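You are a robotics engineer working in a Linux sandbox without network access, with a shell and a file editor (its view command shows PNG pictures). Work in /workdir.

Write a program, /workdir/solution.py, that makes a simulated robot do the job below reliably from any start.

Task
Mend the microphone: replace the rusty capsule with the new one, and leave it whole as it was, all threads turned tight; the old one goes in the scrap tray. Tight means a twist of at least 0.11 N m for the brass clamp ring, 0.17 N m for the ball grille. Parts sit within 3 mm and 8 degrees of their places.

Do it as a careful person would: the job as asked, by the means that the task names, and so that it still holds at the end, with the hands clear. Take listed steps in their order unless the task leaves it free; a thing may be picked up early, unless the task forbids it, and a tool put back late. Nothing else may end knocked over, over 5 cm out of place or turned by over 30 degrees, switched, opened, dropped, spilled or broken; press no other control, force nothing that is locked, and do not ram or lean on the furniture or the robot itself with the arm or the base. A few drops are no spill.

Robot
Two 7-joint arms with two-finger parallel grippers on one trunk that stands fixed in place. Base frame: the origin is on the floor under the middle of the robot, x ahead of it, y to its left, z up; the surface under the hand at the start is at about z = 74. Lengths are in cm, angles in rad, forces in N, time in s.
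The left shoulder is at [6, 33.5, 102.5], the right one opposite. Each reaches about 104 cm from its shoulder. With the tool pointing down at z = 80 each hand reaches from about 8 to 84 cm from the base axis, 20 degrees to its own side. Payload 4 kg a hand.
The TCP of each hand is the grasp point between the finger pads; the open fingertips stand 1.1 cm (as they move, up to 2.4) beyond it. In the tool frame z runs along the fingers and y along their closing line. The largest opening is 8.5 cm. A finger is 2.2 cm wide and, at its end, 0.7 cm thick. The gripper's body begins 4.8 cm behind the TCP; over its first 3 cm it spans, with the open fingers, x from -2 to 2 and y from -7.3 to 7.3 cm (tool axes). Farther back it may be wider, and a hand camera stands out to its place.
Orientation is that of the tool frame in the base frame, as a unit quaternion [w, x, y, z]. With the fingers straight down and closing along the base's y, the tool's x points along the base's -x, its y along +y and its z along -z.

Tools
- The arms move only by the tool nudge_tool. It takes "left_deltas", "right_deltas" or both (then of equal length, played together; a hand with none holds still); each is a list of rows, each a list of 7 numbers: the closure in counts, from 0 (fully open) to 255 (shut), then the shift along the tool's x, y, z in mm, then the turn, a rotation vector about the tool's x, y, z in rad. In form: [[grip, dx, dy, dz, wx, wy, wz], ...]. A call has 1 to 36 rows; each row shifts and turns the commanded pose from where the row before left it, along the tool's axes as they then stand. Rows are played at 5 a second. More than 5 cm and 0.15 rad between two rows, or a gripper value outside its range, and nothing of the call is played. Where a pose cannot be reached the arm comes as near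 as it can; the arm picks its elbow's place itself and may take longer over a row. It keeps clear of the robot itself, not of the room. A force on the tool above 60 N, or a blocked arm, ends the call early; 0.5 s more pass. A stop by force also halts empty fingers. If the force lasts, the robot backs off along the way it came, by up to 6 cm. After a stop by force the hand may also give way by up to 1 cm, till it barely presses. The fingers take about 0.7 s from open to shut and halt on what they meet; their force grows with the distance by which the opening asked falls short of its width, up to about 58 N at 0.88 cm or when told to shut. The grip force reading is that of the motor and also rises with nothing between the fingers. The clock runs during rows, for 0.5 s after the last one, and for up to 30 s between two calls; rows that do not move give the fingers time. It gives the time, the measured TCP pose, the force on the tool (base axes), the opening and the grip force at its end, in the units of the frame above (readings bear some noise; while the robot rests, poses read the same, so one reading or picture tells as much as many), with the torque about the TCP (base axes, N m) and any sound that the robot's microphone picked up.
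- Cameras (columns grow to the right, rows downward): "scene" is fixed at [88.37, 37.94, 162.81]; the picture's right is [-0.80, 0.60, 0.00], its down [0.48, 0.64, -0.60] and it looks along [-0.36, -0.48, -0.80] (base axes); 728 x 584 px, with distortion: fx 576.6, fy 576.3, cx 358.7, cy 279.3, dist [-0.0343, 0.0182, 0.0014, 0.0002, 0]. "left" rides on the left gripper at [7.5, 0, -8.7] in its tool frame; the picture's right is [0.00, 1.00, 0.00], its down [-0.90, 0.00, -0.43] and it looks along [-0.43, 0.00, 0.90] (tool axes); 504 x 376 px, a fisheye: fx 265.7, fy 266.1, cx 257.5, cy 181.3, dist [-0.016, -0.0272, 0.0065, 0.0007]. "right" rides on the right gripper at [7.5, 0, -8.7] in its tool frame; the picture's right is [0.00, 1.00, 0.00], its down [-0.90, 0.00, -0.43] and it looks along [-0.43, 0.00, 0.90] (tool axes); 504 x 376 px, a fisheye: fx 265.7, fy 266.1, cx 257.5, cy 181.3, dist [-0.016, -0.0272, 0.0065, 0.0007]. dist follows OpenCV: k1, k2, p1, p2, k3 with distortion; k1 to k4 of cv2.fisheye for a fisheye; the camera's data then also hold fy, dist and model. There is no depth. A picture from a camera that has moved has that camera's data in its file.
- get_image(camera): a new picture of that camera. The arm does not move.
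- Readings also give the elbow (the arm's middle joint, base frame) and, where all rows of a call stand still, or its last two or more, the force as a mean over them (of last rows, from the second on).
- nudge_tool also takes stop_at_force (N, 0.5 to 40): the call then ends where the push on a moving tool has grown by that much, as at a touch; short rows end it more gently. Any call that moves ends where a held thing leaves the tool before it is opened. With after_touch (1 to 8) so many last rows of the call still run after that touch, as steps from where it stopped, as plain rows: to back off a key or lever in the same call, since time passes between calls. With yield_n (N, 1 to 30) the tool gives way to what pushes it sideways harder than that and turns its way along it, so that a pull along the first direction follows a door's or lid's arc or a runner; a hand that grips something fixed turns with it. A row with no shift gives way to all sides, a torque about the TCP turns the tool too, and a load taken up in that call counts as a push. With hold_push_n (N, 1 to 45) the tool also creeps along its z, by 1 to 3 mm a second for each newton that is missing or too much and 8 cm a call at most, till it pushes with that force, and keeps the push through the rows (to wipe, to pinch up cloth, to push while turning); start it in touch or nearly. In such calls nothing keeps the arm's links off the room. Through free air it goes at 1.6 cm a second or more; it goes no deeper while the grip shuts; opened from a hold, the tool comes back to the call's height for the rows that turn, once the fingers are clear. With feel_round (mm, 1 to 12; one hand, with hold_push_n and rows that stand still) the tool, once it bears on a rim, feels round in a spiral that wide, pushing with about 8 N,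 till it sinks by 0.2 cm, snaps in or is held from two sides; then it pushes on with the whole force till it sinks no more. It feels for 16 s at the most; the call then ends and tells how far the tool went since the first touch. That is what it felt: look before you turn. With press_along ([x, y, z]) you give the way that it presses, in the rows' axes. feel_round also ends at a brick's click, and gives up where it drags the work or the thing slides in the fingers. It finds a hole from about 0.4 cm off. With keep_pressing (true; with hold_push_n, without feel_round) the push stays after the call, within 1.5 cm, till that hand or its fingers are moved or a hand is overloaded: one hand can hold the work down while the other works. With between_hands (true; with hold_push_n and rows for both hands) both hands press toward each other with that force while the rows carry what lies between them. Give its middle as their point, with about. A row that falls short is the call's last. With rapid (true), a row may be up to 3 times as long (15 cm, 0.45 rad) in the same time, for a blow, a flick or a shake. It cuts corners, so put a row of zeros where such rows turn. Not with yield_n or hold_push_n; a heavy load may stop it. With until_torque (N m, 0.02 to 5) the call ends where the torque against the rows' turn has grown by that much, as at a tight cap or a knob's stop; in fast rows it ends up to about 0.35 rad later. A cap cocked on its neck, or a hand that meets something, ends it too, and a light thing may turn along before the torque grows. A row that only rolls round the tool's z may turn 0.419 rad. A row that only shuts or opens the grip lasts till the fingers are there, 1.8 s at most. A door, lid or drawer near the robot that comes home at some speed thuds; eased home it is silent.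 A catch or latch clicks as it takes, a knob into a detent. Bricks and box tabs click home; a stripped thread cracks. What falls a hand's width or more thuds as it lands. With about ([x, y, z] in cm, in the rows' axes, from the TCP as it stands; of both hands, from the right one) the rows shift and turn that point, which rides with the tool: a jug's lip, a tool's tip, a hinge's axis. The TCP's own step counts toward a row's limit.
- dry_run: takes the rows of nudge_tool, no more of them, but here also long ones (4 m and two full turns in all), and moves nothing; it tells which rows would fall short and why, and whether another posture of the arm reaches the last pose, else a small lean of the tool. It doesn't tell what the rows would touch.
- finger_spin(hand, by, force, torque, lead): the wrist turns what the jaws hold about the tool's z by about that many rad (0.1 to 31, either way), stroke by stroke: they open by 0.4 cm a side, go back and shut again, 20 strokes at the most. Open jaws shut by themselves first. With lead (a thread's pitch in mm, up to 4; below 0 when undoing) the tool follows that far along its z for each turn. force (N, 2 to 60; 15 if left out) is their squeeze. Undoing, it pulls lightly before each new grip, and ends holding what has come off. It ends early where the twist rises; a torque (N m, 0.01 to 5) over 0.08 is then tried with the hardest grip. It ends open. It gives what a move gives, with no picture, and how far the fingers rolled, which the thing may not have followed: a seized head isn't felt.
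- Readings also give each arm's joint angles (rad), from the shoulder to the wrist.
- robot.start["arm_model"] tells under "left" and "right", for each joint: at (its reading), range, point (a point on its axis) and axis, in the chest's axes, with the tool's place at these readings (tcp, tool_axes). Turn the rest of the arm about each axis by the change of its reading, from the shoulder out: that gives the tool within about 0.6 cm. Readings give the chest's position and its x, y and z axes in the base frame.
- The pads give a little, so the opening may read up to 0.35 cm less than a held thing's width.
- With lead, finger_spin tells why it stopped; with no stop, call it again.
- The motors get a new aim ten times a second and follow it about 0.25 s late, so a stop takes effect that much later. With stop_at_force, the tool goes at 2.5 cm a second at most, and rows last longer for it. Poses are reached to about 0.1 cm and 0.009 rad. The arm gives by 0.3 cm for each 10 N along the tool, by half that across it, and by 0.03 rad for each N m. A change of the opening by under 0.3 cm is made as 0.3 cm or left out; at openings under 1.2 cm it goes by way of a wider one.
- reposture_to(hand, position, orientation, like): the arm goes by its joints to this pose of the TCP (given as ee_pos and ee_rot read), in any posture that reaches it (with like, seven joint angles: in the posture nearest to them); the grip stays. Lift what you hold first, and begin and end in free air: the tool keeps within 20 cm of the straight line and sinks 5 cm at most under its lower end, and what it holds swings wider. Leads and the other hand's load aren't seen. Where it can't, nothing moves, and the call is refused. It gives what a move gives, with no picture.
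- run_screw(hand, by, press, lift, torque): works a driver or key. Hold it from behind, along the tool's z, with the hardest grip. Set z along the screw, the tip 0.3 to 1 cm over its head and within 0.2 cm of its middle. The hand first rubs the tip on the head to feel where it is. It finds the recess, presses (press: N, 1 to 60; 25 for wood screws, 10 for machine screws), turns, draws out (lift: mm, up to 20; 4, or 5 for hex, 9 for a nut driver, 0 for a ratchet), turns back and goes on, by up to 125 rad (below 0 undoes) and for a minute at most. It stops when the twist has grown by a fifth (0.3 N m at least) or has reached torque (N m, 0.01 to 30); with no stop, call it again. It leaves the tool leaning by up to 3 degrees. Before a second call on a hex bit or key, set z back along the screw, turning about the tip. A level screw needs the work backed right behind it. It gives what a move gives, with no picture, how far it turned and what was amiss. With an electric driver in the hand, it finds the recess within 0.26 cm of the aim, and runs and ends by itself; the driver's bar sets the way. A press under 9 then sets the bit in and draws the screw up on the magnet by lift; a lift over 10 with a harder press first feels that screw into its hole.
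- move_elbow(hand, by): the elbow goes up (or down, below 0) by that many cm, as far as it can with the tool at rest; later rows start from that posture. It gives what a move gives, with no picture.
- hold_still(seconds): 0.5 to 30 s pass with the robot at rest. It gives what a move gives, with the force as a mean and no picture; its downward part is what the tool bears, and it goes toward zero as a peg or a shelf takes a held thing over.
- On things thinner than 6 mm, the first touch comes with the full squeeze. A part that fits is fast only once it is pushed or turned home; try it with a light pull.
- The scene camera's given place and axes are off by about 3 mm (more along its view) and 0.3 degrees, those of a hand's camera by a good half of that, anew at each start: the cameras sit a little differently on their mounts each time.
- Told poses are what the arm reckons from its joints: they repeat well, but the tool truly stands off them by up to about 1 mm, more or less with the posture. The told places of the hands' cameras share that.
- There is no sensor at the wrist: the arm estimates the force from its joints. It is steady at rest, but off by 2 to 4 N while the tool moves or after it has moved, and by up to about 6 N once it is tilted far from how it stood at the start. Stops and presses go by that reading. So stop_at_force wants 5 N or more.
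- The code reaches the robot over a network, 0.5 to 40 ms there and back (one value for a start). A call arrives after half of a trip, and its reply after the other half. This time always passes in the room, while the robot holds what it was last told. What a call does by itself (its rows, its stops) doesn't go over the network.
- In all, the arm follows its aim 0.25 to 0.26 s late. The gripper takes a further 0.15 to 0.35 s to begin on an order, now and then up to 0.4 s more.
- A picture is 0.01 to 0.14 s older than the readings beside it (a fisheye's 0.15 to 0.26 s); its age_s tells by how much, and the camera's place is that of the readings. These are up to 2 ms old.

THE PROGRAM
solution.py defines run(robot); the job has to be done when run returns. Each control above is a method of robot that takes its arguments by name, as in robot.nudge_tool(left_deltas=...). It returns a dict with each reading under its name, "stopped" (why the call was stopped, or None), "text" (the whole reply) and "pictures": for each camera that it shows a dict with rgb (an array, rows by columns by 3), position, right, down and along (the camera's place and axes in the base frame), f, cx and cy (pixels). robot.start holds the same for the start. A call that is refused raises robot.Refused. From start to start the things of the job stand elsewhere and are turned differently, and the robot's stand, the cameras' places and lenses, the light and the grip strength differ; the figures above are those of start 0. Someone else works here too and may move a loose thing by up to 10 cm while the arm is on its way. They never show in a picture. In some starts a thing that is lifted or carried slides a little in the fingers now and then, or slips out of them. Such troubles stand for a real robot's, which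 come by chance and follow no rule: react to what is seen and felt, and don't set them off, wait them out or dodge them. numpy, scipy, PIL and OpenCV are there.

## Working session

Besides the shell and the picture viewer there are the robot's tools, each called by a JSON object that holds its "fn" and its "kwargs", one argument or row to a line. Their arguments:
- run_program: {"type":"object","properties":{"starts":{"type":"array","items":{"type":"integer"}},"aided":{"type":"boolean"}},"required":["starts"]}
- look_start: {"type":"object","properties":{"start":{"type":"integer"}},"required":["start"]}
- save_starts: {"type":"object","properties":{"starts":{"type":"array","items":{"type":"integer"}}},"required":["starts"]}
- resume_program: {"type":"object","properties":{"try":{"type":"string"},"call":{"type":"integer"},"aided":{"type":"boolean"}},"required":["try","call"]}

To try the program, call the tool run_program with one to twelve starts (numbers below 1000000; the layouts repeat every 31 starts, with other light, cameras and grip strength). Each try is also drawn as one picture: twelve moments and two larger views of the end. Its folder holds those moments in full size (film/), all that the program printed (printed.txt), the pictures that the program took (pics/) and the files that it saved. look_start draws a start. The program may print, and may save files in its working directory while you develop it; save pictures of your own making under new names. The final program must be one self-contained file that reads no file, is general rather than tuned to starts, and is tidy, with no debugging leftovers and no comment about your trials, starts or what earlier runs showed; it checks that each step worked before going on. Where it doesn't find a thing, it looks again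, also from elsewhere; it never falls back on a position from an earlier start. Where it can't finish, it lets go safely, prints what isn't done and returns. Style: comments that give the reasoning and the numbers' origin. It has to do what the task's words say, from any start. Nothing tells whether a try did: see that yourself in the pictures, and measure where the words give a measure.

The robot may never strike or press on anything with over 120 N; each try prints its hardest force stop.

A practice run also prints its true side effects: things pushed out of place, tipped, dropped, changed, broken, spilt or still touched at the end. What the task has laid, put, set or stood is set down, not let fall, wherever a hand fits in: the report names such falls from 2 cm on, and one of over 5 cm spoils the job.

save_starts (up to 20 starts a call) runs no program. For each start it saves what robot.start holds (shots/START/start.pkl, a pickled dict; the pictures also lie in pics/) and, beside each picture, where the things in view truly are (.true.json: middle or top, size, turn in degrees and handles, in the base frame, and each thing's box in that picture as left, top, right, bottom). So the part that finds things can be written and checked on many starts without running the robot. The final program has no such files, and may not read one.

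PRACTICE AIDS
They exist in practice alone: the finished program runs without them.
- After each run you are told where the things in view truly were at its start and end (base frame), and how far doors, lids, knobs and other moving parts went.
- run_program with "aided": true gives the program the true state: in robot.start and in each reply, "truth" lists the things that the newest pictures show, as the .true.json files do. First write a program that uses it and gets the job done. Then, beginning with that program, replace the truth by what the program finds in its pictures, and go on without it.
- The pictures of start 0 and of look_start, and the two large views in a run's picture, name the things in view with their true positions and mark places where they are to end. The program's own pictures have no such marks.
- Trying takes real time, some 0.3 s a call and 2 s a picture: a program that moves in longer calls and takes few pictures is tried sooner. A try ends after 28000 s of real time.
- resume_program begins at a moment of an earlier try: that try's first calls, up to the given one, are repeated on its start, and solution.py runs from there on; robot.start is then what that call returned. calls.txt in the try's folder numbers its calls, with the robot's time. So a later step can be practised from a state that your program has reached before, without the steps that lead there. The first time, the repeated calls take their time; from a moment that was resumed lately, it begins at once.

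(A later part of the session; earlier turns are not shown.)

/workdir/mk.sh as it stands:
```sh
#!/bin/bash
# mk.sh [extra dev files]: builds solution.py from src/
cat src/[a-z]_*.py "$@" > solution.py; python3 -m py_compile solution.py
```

{"fn": "run_program", "kwargs": {
  "starts": [200,201,202,203,204,205,206,207,208,209,210,211],
  "aided": false
}}

```text
start 200: the program ran to its end; ended at 439 s after 215 calls; force stops 0; side effects: none; picture: runs/030_start200/film.png
truly, at the start (base frame, cm): new capsule middle [57.8, -13.1, 76.7], turned 118.0 degrees; ball grille middle [59.0, 6.0, 89.7], turned 90.0 degrees; scrap tray top [62.5, 30.0, 74.4], turned 86.0 degrees; microphone leaflet middle [38.5, 11.8, 87.3], turned 81.0 degrees; microphone handle middle [59.0, 6.0, 82.0], turned 90.0 degrees; scrap tray middle [62.5, 30.0, 75.2], turned 86.0 degrees; service stand middle [59.0, 6.0, 76.8], turned 90.0 degrees
truly, at the end (base frame, cm): new capsule middle [59.0, 6.0, 89.3], turned 100.0 degrees; ball grille middle [59.0, 6.0, 89.7], turned -3.0 degrees; rusty capsule middle [60.3, 28.8, 75.5], turned 134.0 degrees; scrap tray top [62.5, 30.0, 74.4], turned 86.0 degrees; microphone handle middle [59.0, 6.0, 82.0], turned 73.0 degrees; service stand middle [59.0, 6.0, 76.8], turned 90.0 degrees; capsule block middle [57.8, -13.1, 74.9], turned 118.0 degrees; microphone leaflet middle [38.5, 11.8, 87.3], turned 81.0 degrees; scrap tray middle [62.5, 30.0, 75.2], turned 86.0 degrees
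The clamp ring is tight: 0.27 N m after 13.0 rad.
The ball grille is tight: 0.53 N m after 16.1 rad.
The microphone is mended.

start 201: the program ran to its end; ended at 449 s after 223 calls; force stops 0; side effects: none; picture: runs/030_start201/film.png
truly, at the start (base frame, cm): new capsule middle [63.3, -26.0, 76.7], turned 67.0 degrees; ball grille middle [59.0, -14.0, 89.7], turned 90.0 degrees; scrap tray top [62.3, 6.5, 74.4], turned 89.0 degrees; microphone handle middle [59.0, -14.0, 82.0], turned 90.0 degrees; microphone leaflet middle [37.5, -7.7, 87.3], turned 95.0 degrees; scrap tray middle [62.3, 6.5, 75.2], turned 89.0 degrees; service stand middle [59.0, -14.0, 76.8], turned 90.0 degrees; capsule block middle [63.3, -26.0, 74.9], turned 67.0 degrees
truly, at the end (base frame, cm): ball grille middle [59.0, -14.0, 89.7], turned -69.0 degrees; rusty capsule middle [62.2, 6.5, 76.2], turned 90.0 degrees; scrap tray top [62.3, 6.5, 74.4], turned 89.0 degrees; microphone handle middle [59.0, -14.0, 82.0], turned 83.0 degrees; capsule block middle [63.3, -26.0, 74.9], turned 68.0 degrees; service stand middle [59.1, -14.0, 76.8], turned 90.0 degrees; microphone leaflet middle [37.5, -7.7, 87.3], turned 95.0 degrees; scrap tray middle [62.3, 6.5, 75.2], turned 89.0 degrees
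The clamp ring is tight: 0.44 N m after 13.1 rad.
The ball grille is tight: 0.38 N m after 15.7 rad.
The microphone is mended.

start 202: the program ran to its end; ended at 473 s after 223 calls; force stops 0; side effects: none; picture: runs/030_start202/film.png
truly, at the start (base frame, cm): new capsule middle [60.0, -24.6, 76.7], turned 111.0 degrees; ball grille middle [59.0, -4.0, 89.7], turned 90.0 degrees; scrap tray top [52.7, 11.8, 74.4], turned 75.0 degrees; microphone leaflet middle [32.6, -5.9, 87.3], turned 90.0 degrees; microphone handle middle [59.0, -4.0, 82.0], turned 90.0 degrees; scrap tray middle [52.7, 11.8, 75.2], turned 75.0 degrees; capsule block middle [60.0, -24.6, 74.9], turned 111.0 degrees; service stand middle [59.0, -4.0, 76.8], turned 90.0 degrees
truly, at the end (base frame, cm): new capsule middle [59.0, -4.0, 89.3], turned 90.0 degrees; ball grille middle [59.0, -4.0, 89.7], turned -78.0 degrees; rusty capsule middle [52.6, 11.8, 76.2], turned 91.0 degrees; scrap tray top [52.7, 11.8, 74.4], turned 75.0 degrees; microphone handle middle [59.0, -4.0, 82.0], turned 73.0 degrees; service stand middle [59.1, -4.0, 76.8], turned 90.0 degrees; capsule block middle [59.9, -24.6, 74.9], turned 111.0 degrees; microphone leaflet middle [32.6, -5.9, 87.3], turned 90.0 degrees; scrap tray middle [52.7, 11.8, 75.2], turned 75.0 degrees
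The clamp ring is tight: 0.48 N m after 13.1 rad.
The ball grille is tight: 0.66 N m after 15.9 rad.
The microphone is mended.

start 203: the program ran to its end; ended at 451 s after 225 calls; force stops 0; side effects: none; picture: runs/030_start203/film.png
truly, at the start (base frame, cm): new capsule middle [63.8, -15.8, 76.7], turned 97.0 degrees; ball grille middle [59.0, -4.0, 89.7], turned 90.0 degrees; scrap tray top [60.8, 12.9, 74.4], turned 129.0 degrees; microphone leaflet middle [36.9, 1.4, 87.3], turned 98.0 degrees; microphone handle middle [59.0, -4.0, 82.0], turned 90.0 degrees
truly, at the end (base frame, cm): new capsule middle [59.0, -4.0, 89.3], turned 88.0 degrees; ball grille middle [59.0, -4.0, 89.7], turned -81.0 degrees; rusty capsule middle [60.6, 13.0, 76.2], turned 90.0 degrees; scrap tray top [60.8, 13.0, 74.4], turned 129.0 degrees; microphone handle middle [59.0, -4.0, 82.0], turned 81.0 degrees; capsule block middle [63.8, -15.8, 74.9], turned 97.0 degrees; service stand middle [59.0, -4.0, 76.8], turned 90.0 degrees; microphone leaflet middle [36.9, 1.4, 87.3], turned 98.0 degrees; scrap tray middle [60.8, 13.0, 75.2], turned 129.0 degrees
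The clamp ring is tight: 0.38 N m after 12.8 rad.
The ball grille is tight: 0.28 N m after 15.9 rad.
The microphone is mended.

start 204: the program ran to its end; ended at 426 s after 212 calls; force stops 0; side effects: none; picture: runs/030_start204/film.png
truly, at the start (base frame, cm): new capsule middle [57.1, -10.9, 76.7], turned 87.0 degrees; ball grille middle [59.0, 6.0, 89.7], turned 90.0 degrees; scrap tray top [58.6, 28.0, 74.4], turned 120.0 degrees; microphone leaflet middle [37.3, 17.2, 87.3], turned 86.0 degrees; microphone handle middle [59.0, 6.0, 82.0], turned 90.0 degrees; capsule block middle [57.1, -10.9, 74.9], turned 87.0 degrees; scrap tray middle [58.6, 28.0, 75.2], turned 120.0 degrees; service stand middle [59.0, 6.0, 76.8], turned 90.0 degrees
truly, at the end (base frame, cm): new capsule middle [59.0, 6.0, 89.3], turned 84.0 degrees; ball grille middle [59.0, 6.0, 89.7], turned 3.0 degrees; rusty capsule middle [56.4, 27.4, 75.5], turned 112.0 degrees; scrap tray top [58.6, 28.0, 74.4], turned 120.0 degrees; microphone handle middle [59.0, 6.0, 82.0], turned 89.0 degrees; capsule block middle [57.2, -10.9, 74.9], turned 87.0 degrees; service stand middle [59.0, 6.0, 76.8], turned 90.0 degrees; microphone leaflet middle [37.3, 17.2, 87.3], turned 86.0 degrees; scrap tray middle [58.6, 28.0, 75.2], turned 120.0 degrees
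The clamp ring is tight: 0.35 N m after 12.7 rad.
The ball grille is tight: 0.63 N m after 16.0 rad.
The microphone is mended.

start 205: the program ran to its end; ended at 440 s after 211 calls; force stops 0; side effects: none; picture: runs/030_start205/film.png
truly, at the start (base frame, cm): new capsule middle [66.4, -29.1, 76.7], turned 71.0 degrees; ball grille middle [69.0, -9.0, 89.7], turned 90.0 degrees; scrap tray top [67.2, 12.5, 74.4], turned 110.0 degrees; microphone leaflet middle [46.2, -10.0, 87.3], turned 82.0 degrees; capsule block middle [66.4, -29.1, 74.9], turned 71.0 degrees; microphone handle middle [69.0, -9.0, 82.0], turned 90.0 degrees
truly, at the end (base frame, cm): new capsule middle [69.0, -8.9, 89.3], turned 70.0 degrees; ball grille middle [69.0, -8.9, 89.7], turned 26.0 degrees; rusty capsule middle [67.0, 12.5, 76.2], turned 91.0 degrees; scrap tray top [67.2, 12.5, 74.4], turned 110.0 degrees; microphone handle middle [69.0, -8.9, 82.0], turned 88.0 degrees; service stand middle [69.0, -9.0, 76.8], turned 90.0 degrees; capsule block middle [66.5, -29.1, 74.9], turned 71.0 degrees; microphone leaflet middle [46.2, -10.0, 87.3], turned 82.0 degrees; scrap tray middle [67.2, 12.5, 75.2], turned 110.0 degrees
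The clamp ring is tight: 0.33 N m after 12.7 rad.
The ball grille is tight: 0.74 N m after 16.1 rad.
The microphone is mended.

start 206: the program ran to its end; ended at 431 s after 208 calls; force stops 0; side effects: none; picture: runs/030_start206/film.png
truly, at the start (base frame, cm): new capsule middle [72.5, -26.1, 76.7], turned 56.0 degrees; ball grille middle [69.0, -14.0, 89.7], turned 90.0 degrees; scrap tray top [63.6, 2.4, 74.4], turned 84.0 degrees; microphone leaflet middle [45.7, -16.5, 87.3], turned 94.0 degrees; scrap tray middle [63.6, 2.4, 75.2], turned 84.0 degrees; microphone handle middle [69.0, -14.0, 82.0], turned 90.0 degrees
truly, at the end (base frame, cm): new capsule middle [69.1, -14.0, 89.3], turned 51.0 degrees; ball grille middle [69.1, -14.0, 89.7], turned 32.0 degrees; rusty capsule middle [63.4, 2.3, 76.2], turned 90.0 degrees; scrap tray top [63.6, 2.4, 74.4], turned 84.0 degrees; microphone handle middle [69.1, -14.0, 82.0], turned 86.0 degrees; capsule block middle [72.5, -26.1, 74.9], turned 56.0 degrees; service stand middle [69.1, -14.0, 76.8], turned 90.0 degrees; microphone leaflet middle [45.7, -16.5, 87.3], turned 94.0 degrees; scrap tray middle [63.6, 2.4, 75.2], turned 84.0 degrees
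The clamp ring is tight: 0.60 N m after 13.0 rad.
The ball grille is tight: 0.29 N m after 15.7 rad.
The microphone is mended.

start 207: the program ran to its end; ended at 593 s after 288 calls; force stops 0; side effects: none; picture: runs/030_start207/film.png
truly, at the start (base frame, cm): new capsule middle [62.3, -10.7, 76.7], turned 70.0 degrees; ball grille middle [64.0, 6.0, 89.7], turned 90.0 degrees; scrap tray top [64.4, 29.5, 74.4], turned 77.0 degrees; microphone leaflet middle [40.6, 9.0, 87.3], turned 81.0 degrees
truly, at the end (base frame, cm): new capsule middle [64.1, 6.0, 89.3], turned 76.0 degrees; ball grille middle [64.1, 6.0, 89.7], turned -148.0 degrees; rusty capsule middle [62.4, 28.6, 75.5], turned 147.0 degrees; scrap tray top [64.4, 29.5, 74.4], turned 77.0 degrees; microphone handle middle [64.1, 6.0, 82.0], turned 101.0 degrees; capsule block middle [62.3, -10.7, 74.9], turned 70.0 degrees; service stand middle [64.1, 6.0, 76.8], turned 91.0 degrees; microphone leaflet middle [40.6, 9.0, 87.3], turned 81.0 degrees; scrap tray middle [64.4, 29.5, 75.2], turned 77.0 degrees
Trouble: the clamp ring is still fast.
Trouble: the clamp ring has jammed after 5.3 rad.
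Trouble: the clamp ring isn't where it was.
The clamp ring is tight: 0.39 N m after 13.0 rad.
Trouble: the ball grille has slid in the fingers.
Trouble: the right arm fell short.
Trouble: the right arm fell short.
The ball grille is tight: 0.35 N m after 15.7 rad.
The microphone is mended.

start 208: the program ran to its end; ended at 427 s after 209 calls; force stops 0; side effects: none; picture: runs/030_start208/film.png
truly, at the start (base frame, cm): new capsule middle [62.0, -18.9, 76.7], turned 55.0 degrees; ball grille middle [64.0, 1.0, 89.7], turned 90.0 degrees; scrap tray top [69.1, 20.1, 74.4], turned 76.0 degrees; microphone leaflet middle [38.8, 8.4, 87.3], turned 93.0 degrees; microphone handle middle [64.0, 1.0, 82.0], turned 90.0 degrees; service stand middle [64.0, 1.0, 76.8], turned 90.0 degrees; scrap tray middle [69.1, 20.1, 75.2], turned 76.0 degrees; capsule block middle [62.0, -18.9, 74.9], turned 55.0 degrees
truly, at the end (base frame, cm): new capsule middle [64.0, 1.0, 89.3], turned 54.0 degrees; ball grille middle [64.0, 1.0, 89.7], turned 21.0 degrees; rusty capsule middle [66.1, 19.3, 75.5], turned 142.0 degrees; scrap tray top [69.1, 20.1, 74.4], turned 76.0 degrees; microphone handle middle [64.0, 1.0, 82.0], turned 91.0 degrees; service stand middle [64.0, 1.0, 76.8], turned 90.0 degrees; capsule block middle [62.1, -18.9, 74.9], turned 55.0 degrees; microphone leaflet middle [38.8, 8.4, 87.3], turned 93.0 degrees; scrap tray middle [69.1, 20.1, 75.2], turned 76.0 degrees
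The clamp ring is tight: 0.34 N m after 13.0 rad.
The ball grille is tight: 0.28 N m after 15.7 rad.
The microphone is mended.

start 209: the program ran to its end; ended at 473 s after 233 calls; force stops 0; side effects: none; picture: runs/030_start209/film.png
truly, at the start (base frame, cm): new capsule middle [68.7, -27.2, 76.7], turned 109.0 degrees; ball grille middle [64.0, -14.0, 89.7], turned 90.0 degrees; scrap tray top [65.6, 3.2, 74.4], turned 75.0 degrees; microphone leaflet middle [40.3, -20.3, 87.3], turned 92.0 degrees; microphone handle middle [64.0, -14.0, 82.0], turned 90.0 degrees
truly, at the end (base frame, cm): new capsule middle [64.0, -14.0, 89.3], turned 99.0 degrees; ball grille middle [64.0, -14.0, 89.7], turned -59.0 degrees; rusty capsule middle [65.3, 3.3, 76.2], turned 88.0 degrees; scrap tray top [65.6, 3.3, 74.4], turned 75.0 degrees; microphone handle middle [64.0, -14.0, 82.0], turned 81.0 degrees; capsule block middle [68.7, -27.2, 74.9], turned 109.0 degrees; service stand middle [64.0, -14.0, 76.8], turned 90.0 degrees; microphone leaflet middle [40.3, -20.3, 87.3], turned 92.0 degrees; scrap tray middle [65.6, 3.3, 75.2], turned 75.0 degrees
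Trouble: the clamp ring wasn't gripped.
The clamp ring is tight: 0.37 N m after 12.9 rad.
The ball grille is tight: 0.35 N m after 15.7 rad.
The microphone is mended.

start 210: the program ran to its end; ended at 436 s after 209 calls; force stops 0; side effects: none; picture: runs/030_start210/film.png
truly, at the start (base frame, cm): new capsule middle [73.3, -26.0, 76.7], turned 62.0 degrees; ball grille middle [69.0, -9.0, 89.7], turned 90.0 degrees; scrap tray top [70.8, 7.1, 74.4], turned 98.0 degrees; microphone leaflet middle [48.6, -21.1, 87.3], turned 87.0 degrees; microphone handle middle [69.0, -9.0, 82.0], turned 90.0 degrees; scrap tray middle [70.8, 7.1, 75.2], turned 98.0 degrees; service stand middle [69.0, -9.0, 76.8], turned 90.0 degrees
truly, at the end (base frame, cm): new capsule middle [69.1, -9.0, 89.3], turned 62.0 degrees; ball grille middle [69.1, -9.0, 89.7], turned 32.0 degrees; rusty capsule middle [70.4, 7.3, 76.2], turned 92.0 degrees; scrap tray top [70.8, 7.1, 74.4], turned 98.0 degrees; microphone handle middle [69.1, -9.0, 82.0], turned 91.0 degrees; microphone leaflet middle [48.6, -21.1, 87.3], turned 87.0 degrees; capsule block middle [73.3, -26.1, 74.9], turned 62.0 degrees; service stand middle [69.0, -9.0, 76.8], turned 90.0 degrees; scrap tray middle [70.8, 7.1, 75.2], turned 98.0 degrees
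The clamp ring is tight: 0.25 N m after 12.7 rad.
The ball grille is tight: 0.38 N m after 15.7 rad.
The microphone is mended.

start 211: the program ran to its end; ended at 440 s after 212 calls; force stops 0; side effects: none; picture: runs/030_start211/film.png
truly, at the start (base frame, cm): new capsule middle [63.6, -6.3, 76.7], turned 84.0 degrees; ball grille middle [59.0, 6.0, 89.7], turned 90.0 degrees; scrap tray top [52.2, 25.6, 74.4], turned 95.0 degrees; microphone leaflet middle [33.0, -7.0, 87.3], turned 89.0 degrees; microphone handle middle [59.0, 6.0, 82.0], turned 90.0 degrees; scrap tray middle [52.2, 25.6, 75.2], turned 95.0 degrees; capsule block middle [63.6, -6.3, 74.9], turned 84.0 degrees; service stand middle [59.0, 6.0, 76.8], turned 90.0 degrees
truly, at the end (base frame, cm): new capsule middle [59.0, 6.0, 89.3], turned 71.0 degrees; ball grille middle [59.0, 6.0, 89.7], turned -7.0 degrees; rusty capsule middle [51.9, 25.8, 76.2], turned 93.0 degrees; scrap tray top [52.2, 25.7, 74.4], turned 95.0 degrees; microphone handle middle [59.0, 6.0, 82.0], turned 80.0 degrees; capsule block middle [63.6, -6.3, 74.9], turned 84.0 degrees; service stand middle [59.0, 6.0, 76.8], turned 90.0 degrees; microphone leaflet middle [33.0, -7.0, 87.3], turned 89.0 degrees; scrap tray middle [52.2, 25.7, 75.2], turned 95.0 degrees
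The clamp ring is tight: 0.51 N m after 13.0 rad.
The ball grille is tight: 0.35 N m after 16.0 rad.
The microphone is mended.
```

View /workdir/runs/030_start207/film.png

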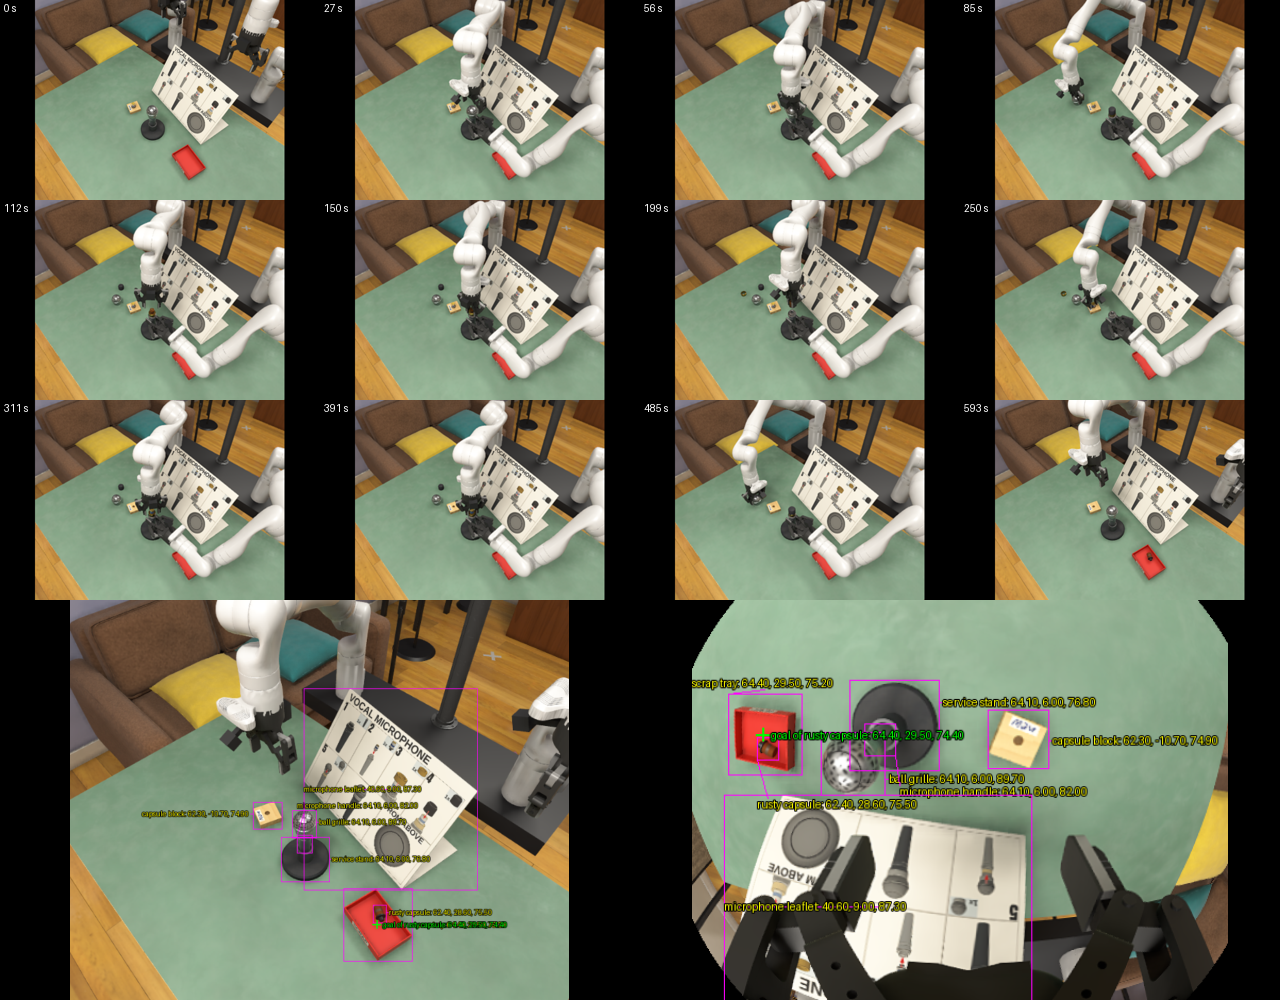

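```bash
cd /workdir; ls runs/030_start207 runs/030_start207/pics | head -90; head -30 runs/030_start207/calls.txt | cut -c1-250
```

```text
runs/030_start207:
calls.txt
film
film.png
pics
printed.txt
solution.py

runs/030_start207/pics:
000_left.json
000_left.png
000_right.json
000_right.png
000_scene.json
000_scene.png
006_right.json
006_right.png
009_right.json
009_right.png
011_right.json
011_right.png
014_right.json
014_right.png
017_right.json
017_right.png
040_right.json
040_right.png
054_right.json
054_right.png
088_right.json
088_right.png
110_right.json
110_right.png
113_right.json
113_right.png
118_right.json
118_right.png
121_right.json
121_right.png
123_right.json
123_right.png
125_right.json
125_right.png
127_right.json
127_right.png
131_right.json
131_right.png
133_right.json
133_right.png
135_right.json
135_right.png
143_right.json
143_right.png
155_right.json
155_right.png
157_right.json
157_right.png
165_right.json
165_right.png
186_right.json
186_right.png
192_right.json
192_right.png
194_right.json
194_right.png
199_right.json
199_right.png
202_right.json
202_right.png
207_right.json
207_right.png
235_right.json
235_right.png
237_right.json
237_right.png
244_right.json
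244_right.png
250_right.json
250_right.png
252_right.json
252_right.png
254_right.json
254_right.png
262_right.json
262_right.png
264_right.json
264_right.png
270_right.json
270_right.png
272_right.json
1 4.8 s reposture_to
2 7.3 s reposture_to
3 10.4 s nudge_tool
4 11.5 s nudge_tool
5 11.8 s get_image
6 16.2 s nudge_tool
7 16.5 s get_image
8 19.7 s nudge_tool
9 20.0 s get_image
10 21.4 s nudge_tool
11 21.8 s get_image
12 24.2 s nudge_tool
13 25.5 s nudge_tool
14 25.8 s get_image
15 26.6 s nudge_tool
16 29.6 s nudge_tool
17 32.5 s nudge_tool
18 34.4 s nudge_tool
19 35.1 s nudge_tool
20 41.4 s nudge_tool
21 48.2 s nudge_tool
22 50.0 s nudge_tool
23 56.3 s nudge_tool
24 63.2 s nudge_tool
25 65.0 s nudge_tool
26 71.4 s nudge_tool
27 74.1 s nudge_tool
28 79.7 s nudge_tool
29 80.0 s get_image
30 81.2 s nudge_tool
```

```bash
cd /workdir && ./mk.sh dev/log.py
```

```text
(no output)
```

{"fn": "run_program", "kwargs": {
  "starts": [207,209,212,213,214,215,216,217,218,219,220,221],
  "aided": true
}}

```text
start 207: the program ran to its end; ended at 453 s after 216 calls; force stops 0; side effects: none; picture: runs/031_start207/film.png
truly, at the start (base frame, cm): new capsule middle [62.3, -10.7, 76.7], turned 70.0 degrees; ball grille middle [64.0, 6.0, 89.7], turned 90.0 degrees; scrap tray top [64.4, 29.5, 74.4], turned 77.0 degrees; microphone leaflet middle [40.6, 9.0, 87.3], turned 81.0 degrees
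truly, at the end (base frame, cm): ball grille middle [64.0, 6.0, 89.7], turned 30.0 degrees; rusty capsule middle [61.8, 28.2, 75.5], turned 127.0 degrees; scrap tray top [64.4, 29.5, 74.4], turned 77.0 degrees; microphone handle middle [64.0, 6.0, 82.0], turned 91.0 degrees; capsule block middle [62.4, -10.7, 74.9], turned 70.0 degrees; service stand middle [64.0, 6.0, 76.8], turned 90.0 degrees; microphone leaflet middle [40.6, 9.0, 87.3], turned 81.0 degrees; scrap tray middle [64.4, 29.5, 75.2], turned 77.0 degrees
The clamp ring is tight: 0.28 N m after 13.1 rad.
The ball grille is tight: 0.38 N m after 15.7 rad.
The microphone is mended.
real 2550 s, cpu 7 s

start 209: the program ran to its end; ended at 468 s after 228 calls; force stops 0; side effects: none; picture: runs/031_start209/film.png
truly, at the start (base frame, cm): new capsule middle [68.7, -27.2, 76.7], turned 109.0 degrees; ball grille middle [64.0, -14.0, 89.7], turned 90.0 degrees; scrap tray top [65.6, 3.2, 74.4], turned 75.0 degrees; microphone leaflet middle [40.3, -20.3, 87.3], turned 92.0 degrees; microphone handle middle [64.0, -14.0, 82.0], turned 90.0 degrees
truly, at the end (base frame, cm): ball grille middle [64.1, -14.0, 89.7], turned -59.0 degrees; rusty capsule middle [65.6, 3.2, 76.2], turned 90.0 degrees; scrap tray top [65.6, 3.2, 74.4], turned 75.0 degrees; microphone handle middle [64.1, -14.0, 82.0], turned 82.0 degrees; capsule block middle [68.7, -27.2, 74.9], turned 109.0 degrees; service stand middle [64.1, -14.0, 76.8], turned 90.0 degrees; microphone leaflet middle [40.3, -20.3, 87.3], turned 92.0 degrees; scrap tray middle [65.6, 3.2, 75.2], turned 75.0 degrees
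The clamp ring is tight: 0.53 N m after 13.0 rad.
The ball grille is tight: 0.45 N m after 15.7 rad.
The microphone is mended.
real 2617 s, cpu 6 s

start 212: the program ran to its end; ended at 432 s after 216 calls; force stops 0; side effects: none; picture: runs/031_start212/film.png
truly, at the start (base frame, cm): new capsule middle [60.1, -16.7, 76.7], turned 81.0 degrees; ball grille middle [59.0, 1.0, 89.7], turned 90.0 degrees; scrap tray top [63.6, 17.9, 74.4], turned 115.0 degrees; microphone leaflet middle [37.8, 10.2, 87.3], turned 97.0 degrees; microphone handle middle [59.0, 1.0, 82.0], turned 90.0 degrees; scrap tray middle [63.6, 17.9, 75.2], turned 115.0 degrees; service stand middle [59.0, 1.0, 76.8], turned 90.0 degrees; capsule block middle [60.1, -16.7, 74.9], turned 81.0 degrees
truly, at the end (base frame, cm): ball grille middle [59.0, 1.0, 89.7], turned 1.0 degrees; rusty capsule middle [63.4, 17.9, 76.2], turned 92.0 degrees; scrap tray top [63.7, 18.0, 74.4], turned 115.0 degrees; microphone handle middle [59.0, 1.0, 82.0], turned 90.0 degrees; capsule block middle [60.1, -16.7, 74.9], turned 81.0 degrees; service stand middle [59.0, 1.0, 76.8], turned 90.0 degrees; microphone leaflet middle [37.8, 10.2, 87.3], turned 97.0 degrees; scrap tray middle [63.7, 18.0, 75.2], turned 115.0 degrees
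The clamp ring is tight: 0.40 N m after 12.7 rad.
The ball grille is tight: 0.30 N m after 15.7 rad.
The microphone is mended.
real 2437 s, cpu 6 s

start 213: the program ran to its end; ended at 444 s after 221 calls; force stops 0; side effects: none; picture: runs/031_start213/film.png
truly, at the start (base frame, cm): new capsule middle [57.5, -28.4, 76.7], turned 68.0 degrees; ball grille middle [59.0, -9.0, 89.7], turned 90.0 degrees; scrap tray top [59.9, 7.9, 74.4], turned 78.0 degrees; microphone leaflet middle [40.6, -6.8, 87.3], turned 90.0 degrees; microphone handle middle [59.0, -9.0, 82.0], turned 90.0 degrees; capsule block middle [57.5, -28.4, 74.9], turned 68.0 degrees; service stand middle [59.0, -9.0, 76.8], turned 90.0 degrees
truly, at the end (base frame, cm): ball grille middle [59.0, -9.0, 89.7], turned -68.0 degrees; rusty capsule middle [59.7, 8.0, 76.2], turned 90.0 degrees; scrap tray top [59.9, 8.0, 74.4], turned 78.0 degrees; microphone handle middle [59.0, -9.0, 82.0], turned 89.0 degrees; service stand middle [59.0, -9.0, 76.8], turned 90.0 degrees; capsule block middle [57.5, -28.4, 74.9], turned 68.0 degrees; microphone leaflet middle [40.6, -6.8, 87.3], turned 90.0 degrees; scrap tray middle [59.9, 8.0, 75.2], turned 78.0 degrees
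The clamp ring is tight: 0.55 N m after 12.8 rad.
The ball grille is tight: 0.31 N m after 15.7 rad.
The microphone is mended.
real 2375 s, cpu 6 s

start 214: the program ran to its end; ended at 486 s after 263 calls; force stops 0; side effects: none; picture: runs/031_start214/film.png
truly, at the start (base frame, cm): new capsule middle [60.9, -21.5, 76.7], turned 72.0 degrees; ball grille middle [64.0, -4.0, 89.7], turned 90.0 degrees; scrap tray top [68.6, 12.6, 74.4], turned 72.0 degrees; microphone leaflet middle [43.9, -2.9, 87.3], turned 94.0 degrees; microphone handle middle [64.0, -4.0, 82.0], turned 90.0 degrees; capsule block middle [60.9, -21.5, 74.9], turned 72.0 degrees; scrap tray middle [68.6, 12.6, 75.2], turned 72.0 degrees; service stand middle [64.0, -4.0, 76.8], turned 90.0 degrees
truly, at the end (base frame, cm): ball grille middle [64.1, -4.0, 89.7], turned 10.0 degrees; rusty capsule middle [68.6, 12.6, 76.2], turned 89.0 degrees; scrap tray top [68.6, 12.7, 74.4], turned 72.0 degrees; microphone handle middle [64.1, -4.0, 82.0], turned 84.0 degrees; capsule block middle [60.9, -21.5, 74.9], turned 72.0 degrees; service stand middle [64.1, -4.0, 76.8], turned 90.0 degrees; microphone leaflet middle [43.9, -2.9, 87.3], turned 94.0 degrees; scrap tray middle [68.6, 12.7, 75.2], turned 72.0 degrees
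Trouble: the rusty capsule doesn't come out.
Trouble: the rusty capsule doesn't come out.
The clamp ring is tight: 0.54 N m after 12.9 rad.
The ball grille is tight: 0.38 N m after 15.7 rad.
The microphone is mended.
real 2735 s, cpu 7 s

start 215: the program ran to its end; ended at 512 s after 273 calls; force stops 0; side effects: none; picture: runs/031_start215/film.png
truly, at the start (base frame, cm): new capsule middle [69.7, -15.9, 76.7], turned 61.0 degrees; ball grille middle [64.0, -4.0, 89.7], turned 90.0 degrees; scrap tray top [65.7, 14.4, 74.4], turned 75.0 degrees; microphone leaflet middle [41.0, 9.3, 87.3], turned 94.0 degrees; microphone handle middle [64.0, -4.0, 82.0], turned 90.0 degrees; scrap tray middle [65.7, 14.4, 75.2], turned 75.0 degrees
truly, at the end (base frame, cm): ball grille middle [64.1, -4.0, 89.7], turned 91.0 degrees; rusty capsule middle [65.5, 14.4, 76.2], turned 91.0 degrees; scrap tray top [65.7, 14.4, 74.4], turned 75.0 degrees; microphone handle middle [64.1, -4.0, 82.0], turned 89.0 degrees; capsule block middle [69.7, -15.9, 74.9], turned 61.0 degrees; service stand middle [64.0, -4.0, 76.8], turned 90.0 degrees; microphone leaflet middle [41.0, 9.3, 87.3], turned 94.0 degrees; scrap tray middle [65.7, 14.4, 75.2], turned 75.0 degrees
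The clamp ring is tight: 0.30 N m after 13.1 rad.
Trouble: the right arm fell short.
Trouble: the pop filter is still fast.
Trouble: the ball grille isn't where it was.
The ball grille is tight: 0.29 N m after 15.7 rad.
The microphone is mended.
real 2905 s, cpu 7 s

start 216: the program ran to its end; ended at 455 s after 216 calls; force stops 0; side effects: none; picture: runs/031_start216/film.png
truly, at the start (base frame, cm): new capsule middle [63.0, -27.5, 76.7], turned 123.0 degrees; ball grille middle [59.0, -9.0, 89.7], turned 90.0 degrees; scrap tray top [54.2, 13.6, 74.4], turned 109.0 degrees; microphone leaflet middle [34.0, -6.5, 87.3], turned 83.0 degrees; microphone handle middle [59.0, -9.0, 82.0], turned 90.0 degrees; scrap tray middle [54.2, 13.6, 75.2], turned 109.0 degrees; capsule block middle [63.0, -27.5, 74.9], turned 123.0 degrees; service stand middle [59.0, -9.0, 76.8], turned 90.0 degrees
truly, at the end (base frame, cm): ball grille middle [59.0, -9.1, 89.7], turned -69.0 degrees; rusty capsule middle [54.0, 13.7, 76.2], turned 103.0 degrees; scrap tray top [54.2, 13.6, 74.4], turned 109.0 degrees; microphone handle middle [59.0, -9.1, 82.0], turned 90.0 degrees; service stand middle [59.0, -9.1, 76.8], turned 91.0 degrees; capsule block middle [63.0, -27.4, 74.9], turned 123.0 degrees; microphone leaflet middle [34.0, -6.5, 87.3], turned 83.0 degrees; scrap tray middle [54.2, 13.6, 75.2], turned 109.0 degrees
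The clamp ring is tight: 0.23 N m after 12.3 rad.
The ball grille is tight: 0.35 N m after 15.7 rad.
The microphone is mended.
real 2595 s, cpu 7 s

start 217: the program ran to its end; ended at 509 s after 256 calls; force stops 0; side effects: none; picture: runs/031_start217/film.png
truly, at the start (base frame, cm): new capsule middle [55.9, -19.2, 76.7], turned 54.0 degrees; ball grille middle [59.0, -4.0, 89.7], turned 90.0 degrees; scrap tray top [57.3, 21.7, 74.4], turned 82.0 degrees; microphone leaflet middle [33.9, -12.4, 87.3], turned 89.0 degrees; microphone handle middle [59.0, -4.0, 82.0], turned 90.0 degrees; capsule block middle [55.9, -19.2, 74.9], turned 54.0 degrees; scrap tray middle [57.3, 21.7, 75.2], turned 82.0 degrees; service stand middle [59.0, -4.0, 76.8], turned 90.0 degrees
truly, at the end (base frame, cm): ball grille middle [59.0, -4.0, 89.7], turned -178.0 degrees; rusty capsule middle [57.1, 21.9, 76.2], turned 97.0 degrees; scrap tray top [57.4, 21.7, 74.4], turned 82.0 degrees; microphone handle middle [59.0, -4.0, 82.0], turned 89.0 degrees; capsule block middle [56.0, -19.2, 74.9], turned 54.0 degrees; service stand middle [59.0, -4.0, 76.8], turned 90.0 degrees; microphone leaflet middle [33.9, -12.4, 87.3], turned 89.0 degrees
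The clamp ring is tight: 0.37 N m after 12.8 rad.
Trouble: the pop filter isn't where it was.
Trouble: the ball grille doesn't go down.
The ball grille is tight: 0.29 N m after 15.7 rad.
The microphone is mended.
real 2881 s, cpu 8 s

start 218: the program ran to its end; ended at 435 s after 205 calls; force stops 0; side effects: none; picture: runs/031_start218/film.png
truly, at the start (base frame, cm): new capsule middle [66.9, -14.5, 76.7], turned 75.0 degrees; ball grille middle [64.0, 1.0, 89.7], turned 90.0 degrees; scrap tray top [68.7, 19.5, 74.4], turned 114.0 degrees; microphone leaflet middle [38.0, -1.3, 87.3], turned 93.0 degrees; microphone handle middle [64.0, 1.0, 82.0], turned 90.0 degrees; scrap tray middle [68.7, 19.5, 75.2], turned 114.0 degrees; capsule block middle [66.9, -14.5, 74.9], turned 75.0 degrees; service stand middle [64.0, 1.0, 76.8], turned 90.0 degrees
truly, at the end (base frame, cm): ball grille middle [64.0, 1.0, 89.7], turned 22.0 degrees; rusty capsule middle [66.3, 19.6, 75.5], turned 123.0 degrees; scrap tray top [68.7, 19.5, 74.4], turned 114.0 degrees; microphone handle middle [64.0, 1.0, 82.0], turned 92.0 degrees; capsule block middle [66.9, -14.6, 74.9], turned 75.0 degrees; service stand middle [64.0, 1.0, 76.8], turned 90.0 degrees; microphone leaflet middle [38.0, -1.3, 87.3], turned 93.0 degrees; scrap tray middle [68.7, 19.5, 75.2], turned 114.0 degrees
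The clamp ring is tight: 0.25 N m after 12.7 rad.
The ball grille is tight: 0.33 N m after 15.7 rad.
The microphone is mended.
real 2421 s, cpu 7 s

start 219: the program ran to its end; ended at 484 s after 228 calls; force stops 0; side effects: none; picture: runs/031_start219/film.png
truly, at the start (base frame, cm): new capsule middle [63.0, -11.1, 76.7], turned 62.0 degrees; ball grille middle [64.0, 1.0, 89.7], turned 90.0 degrees; scrap tray top [68.8, 22.2, 74.4], turned 70.0 degrees; microphone leaflet middle [42.8, -0.8, 87.3], turned 101.0 degrees; microphone handle middle [64.0, 1.0, 82.0], turned 90.0 degrees; capsule block middle [63.0, -11.1, 74.9], turned 62.0 degrees
truly, at the end (base frame, cm): ball grille middle [63.9, 1.0, 89.7], turned 20.0 degrees; rusty capsule middle [65.9, 21.2, 75.5], turned 124.0 degrees; scrap tray top [68.9, 22.3, 74.4], turned 70.0 degrees; microphone handle middle [63.9, 1.0, 82.0], turned 90.0 degrees; capsule block middle [62.9, -11.1, 74.9], turned 62.0 degrees; service stand middle [64.0, 1.0, 76.8], turned 90.0 degrees; microphone leaflet middle [42.8, -0.8, 87.3], turned 101.0 degrees; scrap tray middle [68.9, 22.3, 75.2], turned 70.0 degrees
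Trouble: the clamp ring has left the fingers.
The clamp ring is tight: 0.34 N m after 13.0 rad.
The ball grille is tight: 0.35 N m after 15.7 rad.
The microphone is mended.
real 2711 s, cpu 7 s

start 220: the program ran to its end; ended at 457 s after 230 calls; force stops 0; side effects: none; picture: runs/031_start220/film.png
truly, at the start (base frame, cm): new capsule middle [62.2, -28.2, 76.7], turned 71.0 degrees; ball grille middle [59.0, -9.0, 89.7], turned 90.0 degrees; scrap tray top [61.9, 16.6, 74.4], turned 68.0 degrees; microphone leaflet middle [38.3, -4.9, 87.3], turned 85.0 degrees; microphone handle middle [59.0, -9.0, 82.0], turned 90.0 degrees; capsule block middle [62.2, -28.2, 74.9], turned 71.0 degrees; scrap tray middle [61.9, 16.6, 75.2], turned 68.0 degrees; service stand middle [59.0, -9.0, 76.8], turned 90.0 degrees
truly, at the end (base frame, cm): ball grille middle [59.0, -9.0, 89.7], turned 3.0 degrees; rusty capsule middle [62.0, 16.6, 76.2], turned 91.0 degrees; scrap tray top [62.0, 16.6, 74.4], turned 68.0 degrees; microphone handle middle [59.0, -9.0, 82.0], turned 90.0 degrees; service stand middle [59.0, -9.0, 76.8], turned 90.0 degrees; capsule block middle [62.2, -28.2, 74.9], turned 71.0 degrees; microphone leaflet middle [38.3, -4.9, 87.3], turned 85.0 degrees
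The clamp ring is tight: 0.22 N m after 12.7 rad.
Trouble: the ball grille isn't where it was.
The ball grille is tight: 0.31 N m after 15.7 rad.
The microphone is mended.
real 2496 s, cpu 7 s

start 221: the program ran to its end; ended at 478 s after 257 calls; force stops 0; side effects: none; picture: runs/031_start221/film.png
truly, at the start (base frame, cm): new capsule middle [64.3, -20.8, 76.7], turned 94.0 degrees; ball grille middle [59.0, -4.0, 89.7], turned 90.0 degrees; scrap tray top [64.3, 17.6, 74.4], turned 109.0 degrees; microphone leaflet middle [36.2, -12.0, 87.3], turned 80.0 degrees; microphone handle middle [59.0, -4.0, 82.0], turned 90.0 degrees; service stand middle [59.0, -4.0, 76.8], turned 90.0 degrees; capsule block middle [64.3, -20.8, 74.9], turned 94.0 degrees
truly, at the end (base frame, cm): ball grille middle [59.0, -4.0, 89.7], turned -68.0 degrees; rusty capsule middle [64.1, 17.6, 76.2], turned 91.0 degrees; scrap tray top [64.3, 17.7, 74.4], turned 109.0 degrees; microphone handle middle [59.0, -4.0, 82.0], turned 81.0 degrees; capsule block middle [64.7, -20.5, 74.9], turned 92.0 degrees; service stand middle [59.0, -4.0, 76.8], turned 90.0 degrees; microphone leaflet middle [36.2, -12.0, 87.3], turned 80.0 degrees; scrap tray middle [64.3, 17.7, 75.2], turned 109.0 degrees
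The clamp ring is tight: 0.44 N m after 12.8 rad.
Trouble: the pop filter isn't where it was.
Trouble: the pop filter hasn't stayed on.
The ball grille is tight: 0.31 N m after 15.7 rad.
The microphone is mended.
real 2662 s, cpu 7 s
```

```bash
cd /workdir && for s in 214 215 217 219 220 221; do echo == $s; grep -n -B1 "PRINT Trouble" runs/031_start$s/log.txt | cut -c1-230; done
```

```text
== 214
102-#80 t=178.6 (6) scrap/take_off:capsule/unplug:capsule R p=[63.93,-4.13,91.44] j7=-0.46 f=[6.0,0.9,-16.0] tz=-0.05 w=1.95 ff=36.6 L p=[64.16,-4.18,83.31] j7=2.50 f=[-6.8,8.4,28.7] tz=-0.26 w=3.15 ff=36.5 TRUTH O[64.1,-4.2,89.3]
103:PRINT Trouble: the rusty capsule doesn't come out.
--
122-#99 t=198.6 (4) scrap/take_off:capsule/unplug:capsule R p=[63.89,-4.12,91.25] j7=-0.46 f=[6.2,-0.2,-16.2] tz=0.0 w=1.95 ff=37.0 L p=[64.16,-4.15,83.28] j7=2.50 f=[-9.1,8.9,27.8] tz=0.16 w=3.15 ff=36.8
123:PRINT Trouble: the rusty capsule doesn't come out.
== 215
226-#175 t=363.7 (6) mount:filter/travel R p=[63.65,-3.76,94.8] j7=1.02 f=[-3.6,0.8,-0.9] tz=-0.01 w=5.11 ff=0.1 Lz=83.4 Lfz=-3.1 Ltz=0.15
227:PRINT Trouble: the right arm fell short.
--
238-#186 t=375.6 (10) mount:filter/remove:filter/take_off:filter R p=[64.06,-4.04,92.24] j7=-0.46 f=[-3.4,0.3,-4.2] tz=-0.06 w=3.15 ff=24.0 Lz=83.52 Lfz=-2.8 Ltz=0.21 STOP stopped in row 4 (right hand): the force on the tool chang
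239:PRINT Trouble: the pop filter is still fast.
--
283-     fit fetch [ 59.07 -18.3   74.  ] -> [ 59.21 -18.62  74.  ] q=0.06
284:PRINT Trouble: the ball grille isn't where it was.
== 217
210-     fit fetch [ 62.46 -27.25  74.  ] -> [ 63.3  -27.51  74.  ] q=0.02
211:PRINT Trouble: the pop filter isn't where it was.
--
255-#199 t=408.1 (130) mount:grille/screw_on:grille/lower_on:grille/feel_round R p=[59.06,-4.25,90.74] j7=2.26 f=[-2.3,10.0,6.2] tz=-0.1 w=5.11 ff=30.3 Lz=83.38 Lfz=-0.4 Ltz=-0.14 {the right tool went since the first touch: [0.01,
256:PRINT Trouble: the ball grille doesn't go down.
== 219
80-#59 t=155.0 (17) remove:ring/take_off:ring R p=[63.97,1.01,95.3] j7=2.51 f=[-0.2,1.3,-0.9] tz=-0.07 w=2.56 ff=0.2 Lz=83.15 Lfz=-0.3 Ltz=-0.44 STOP stopped in row 10 (right hand): the held thing left the tool; the commanded pose
81:PRINT Trouble: the clamp ring has left the fingers.
== 220
228-     fit fetch [ 53.27 -22.85  74.  ] -> [ 52.5  -22.06  74.  ] q=0.04
229:PRINT Trouble: the ball grille isn't where it was.
== 221
214-     fit fetch [ 56.77 -28.48  74.  ] -> [ 55.5  -27.99  74.  ] q=0.15
215:PRINT Trouble: the pop filter isn't where it was.
--
240-#185 PIC right mount:filter 
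241:PRINT Trouble: the pop filter hasn't stayed on.
```

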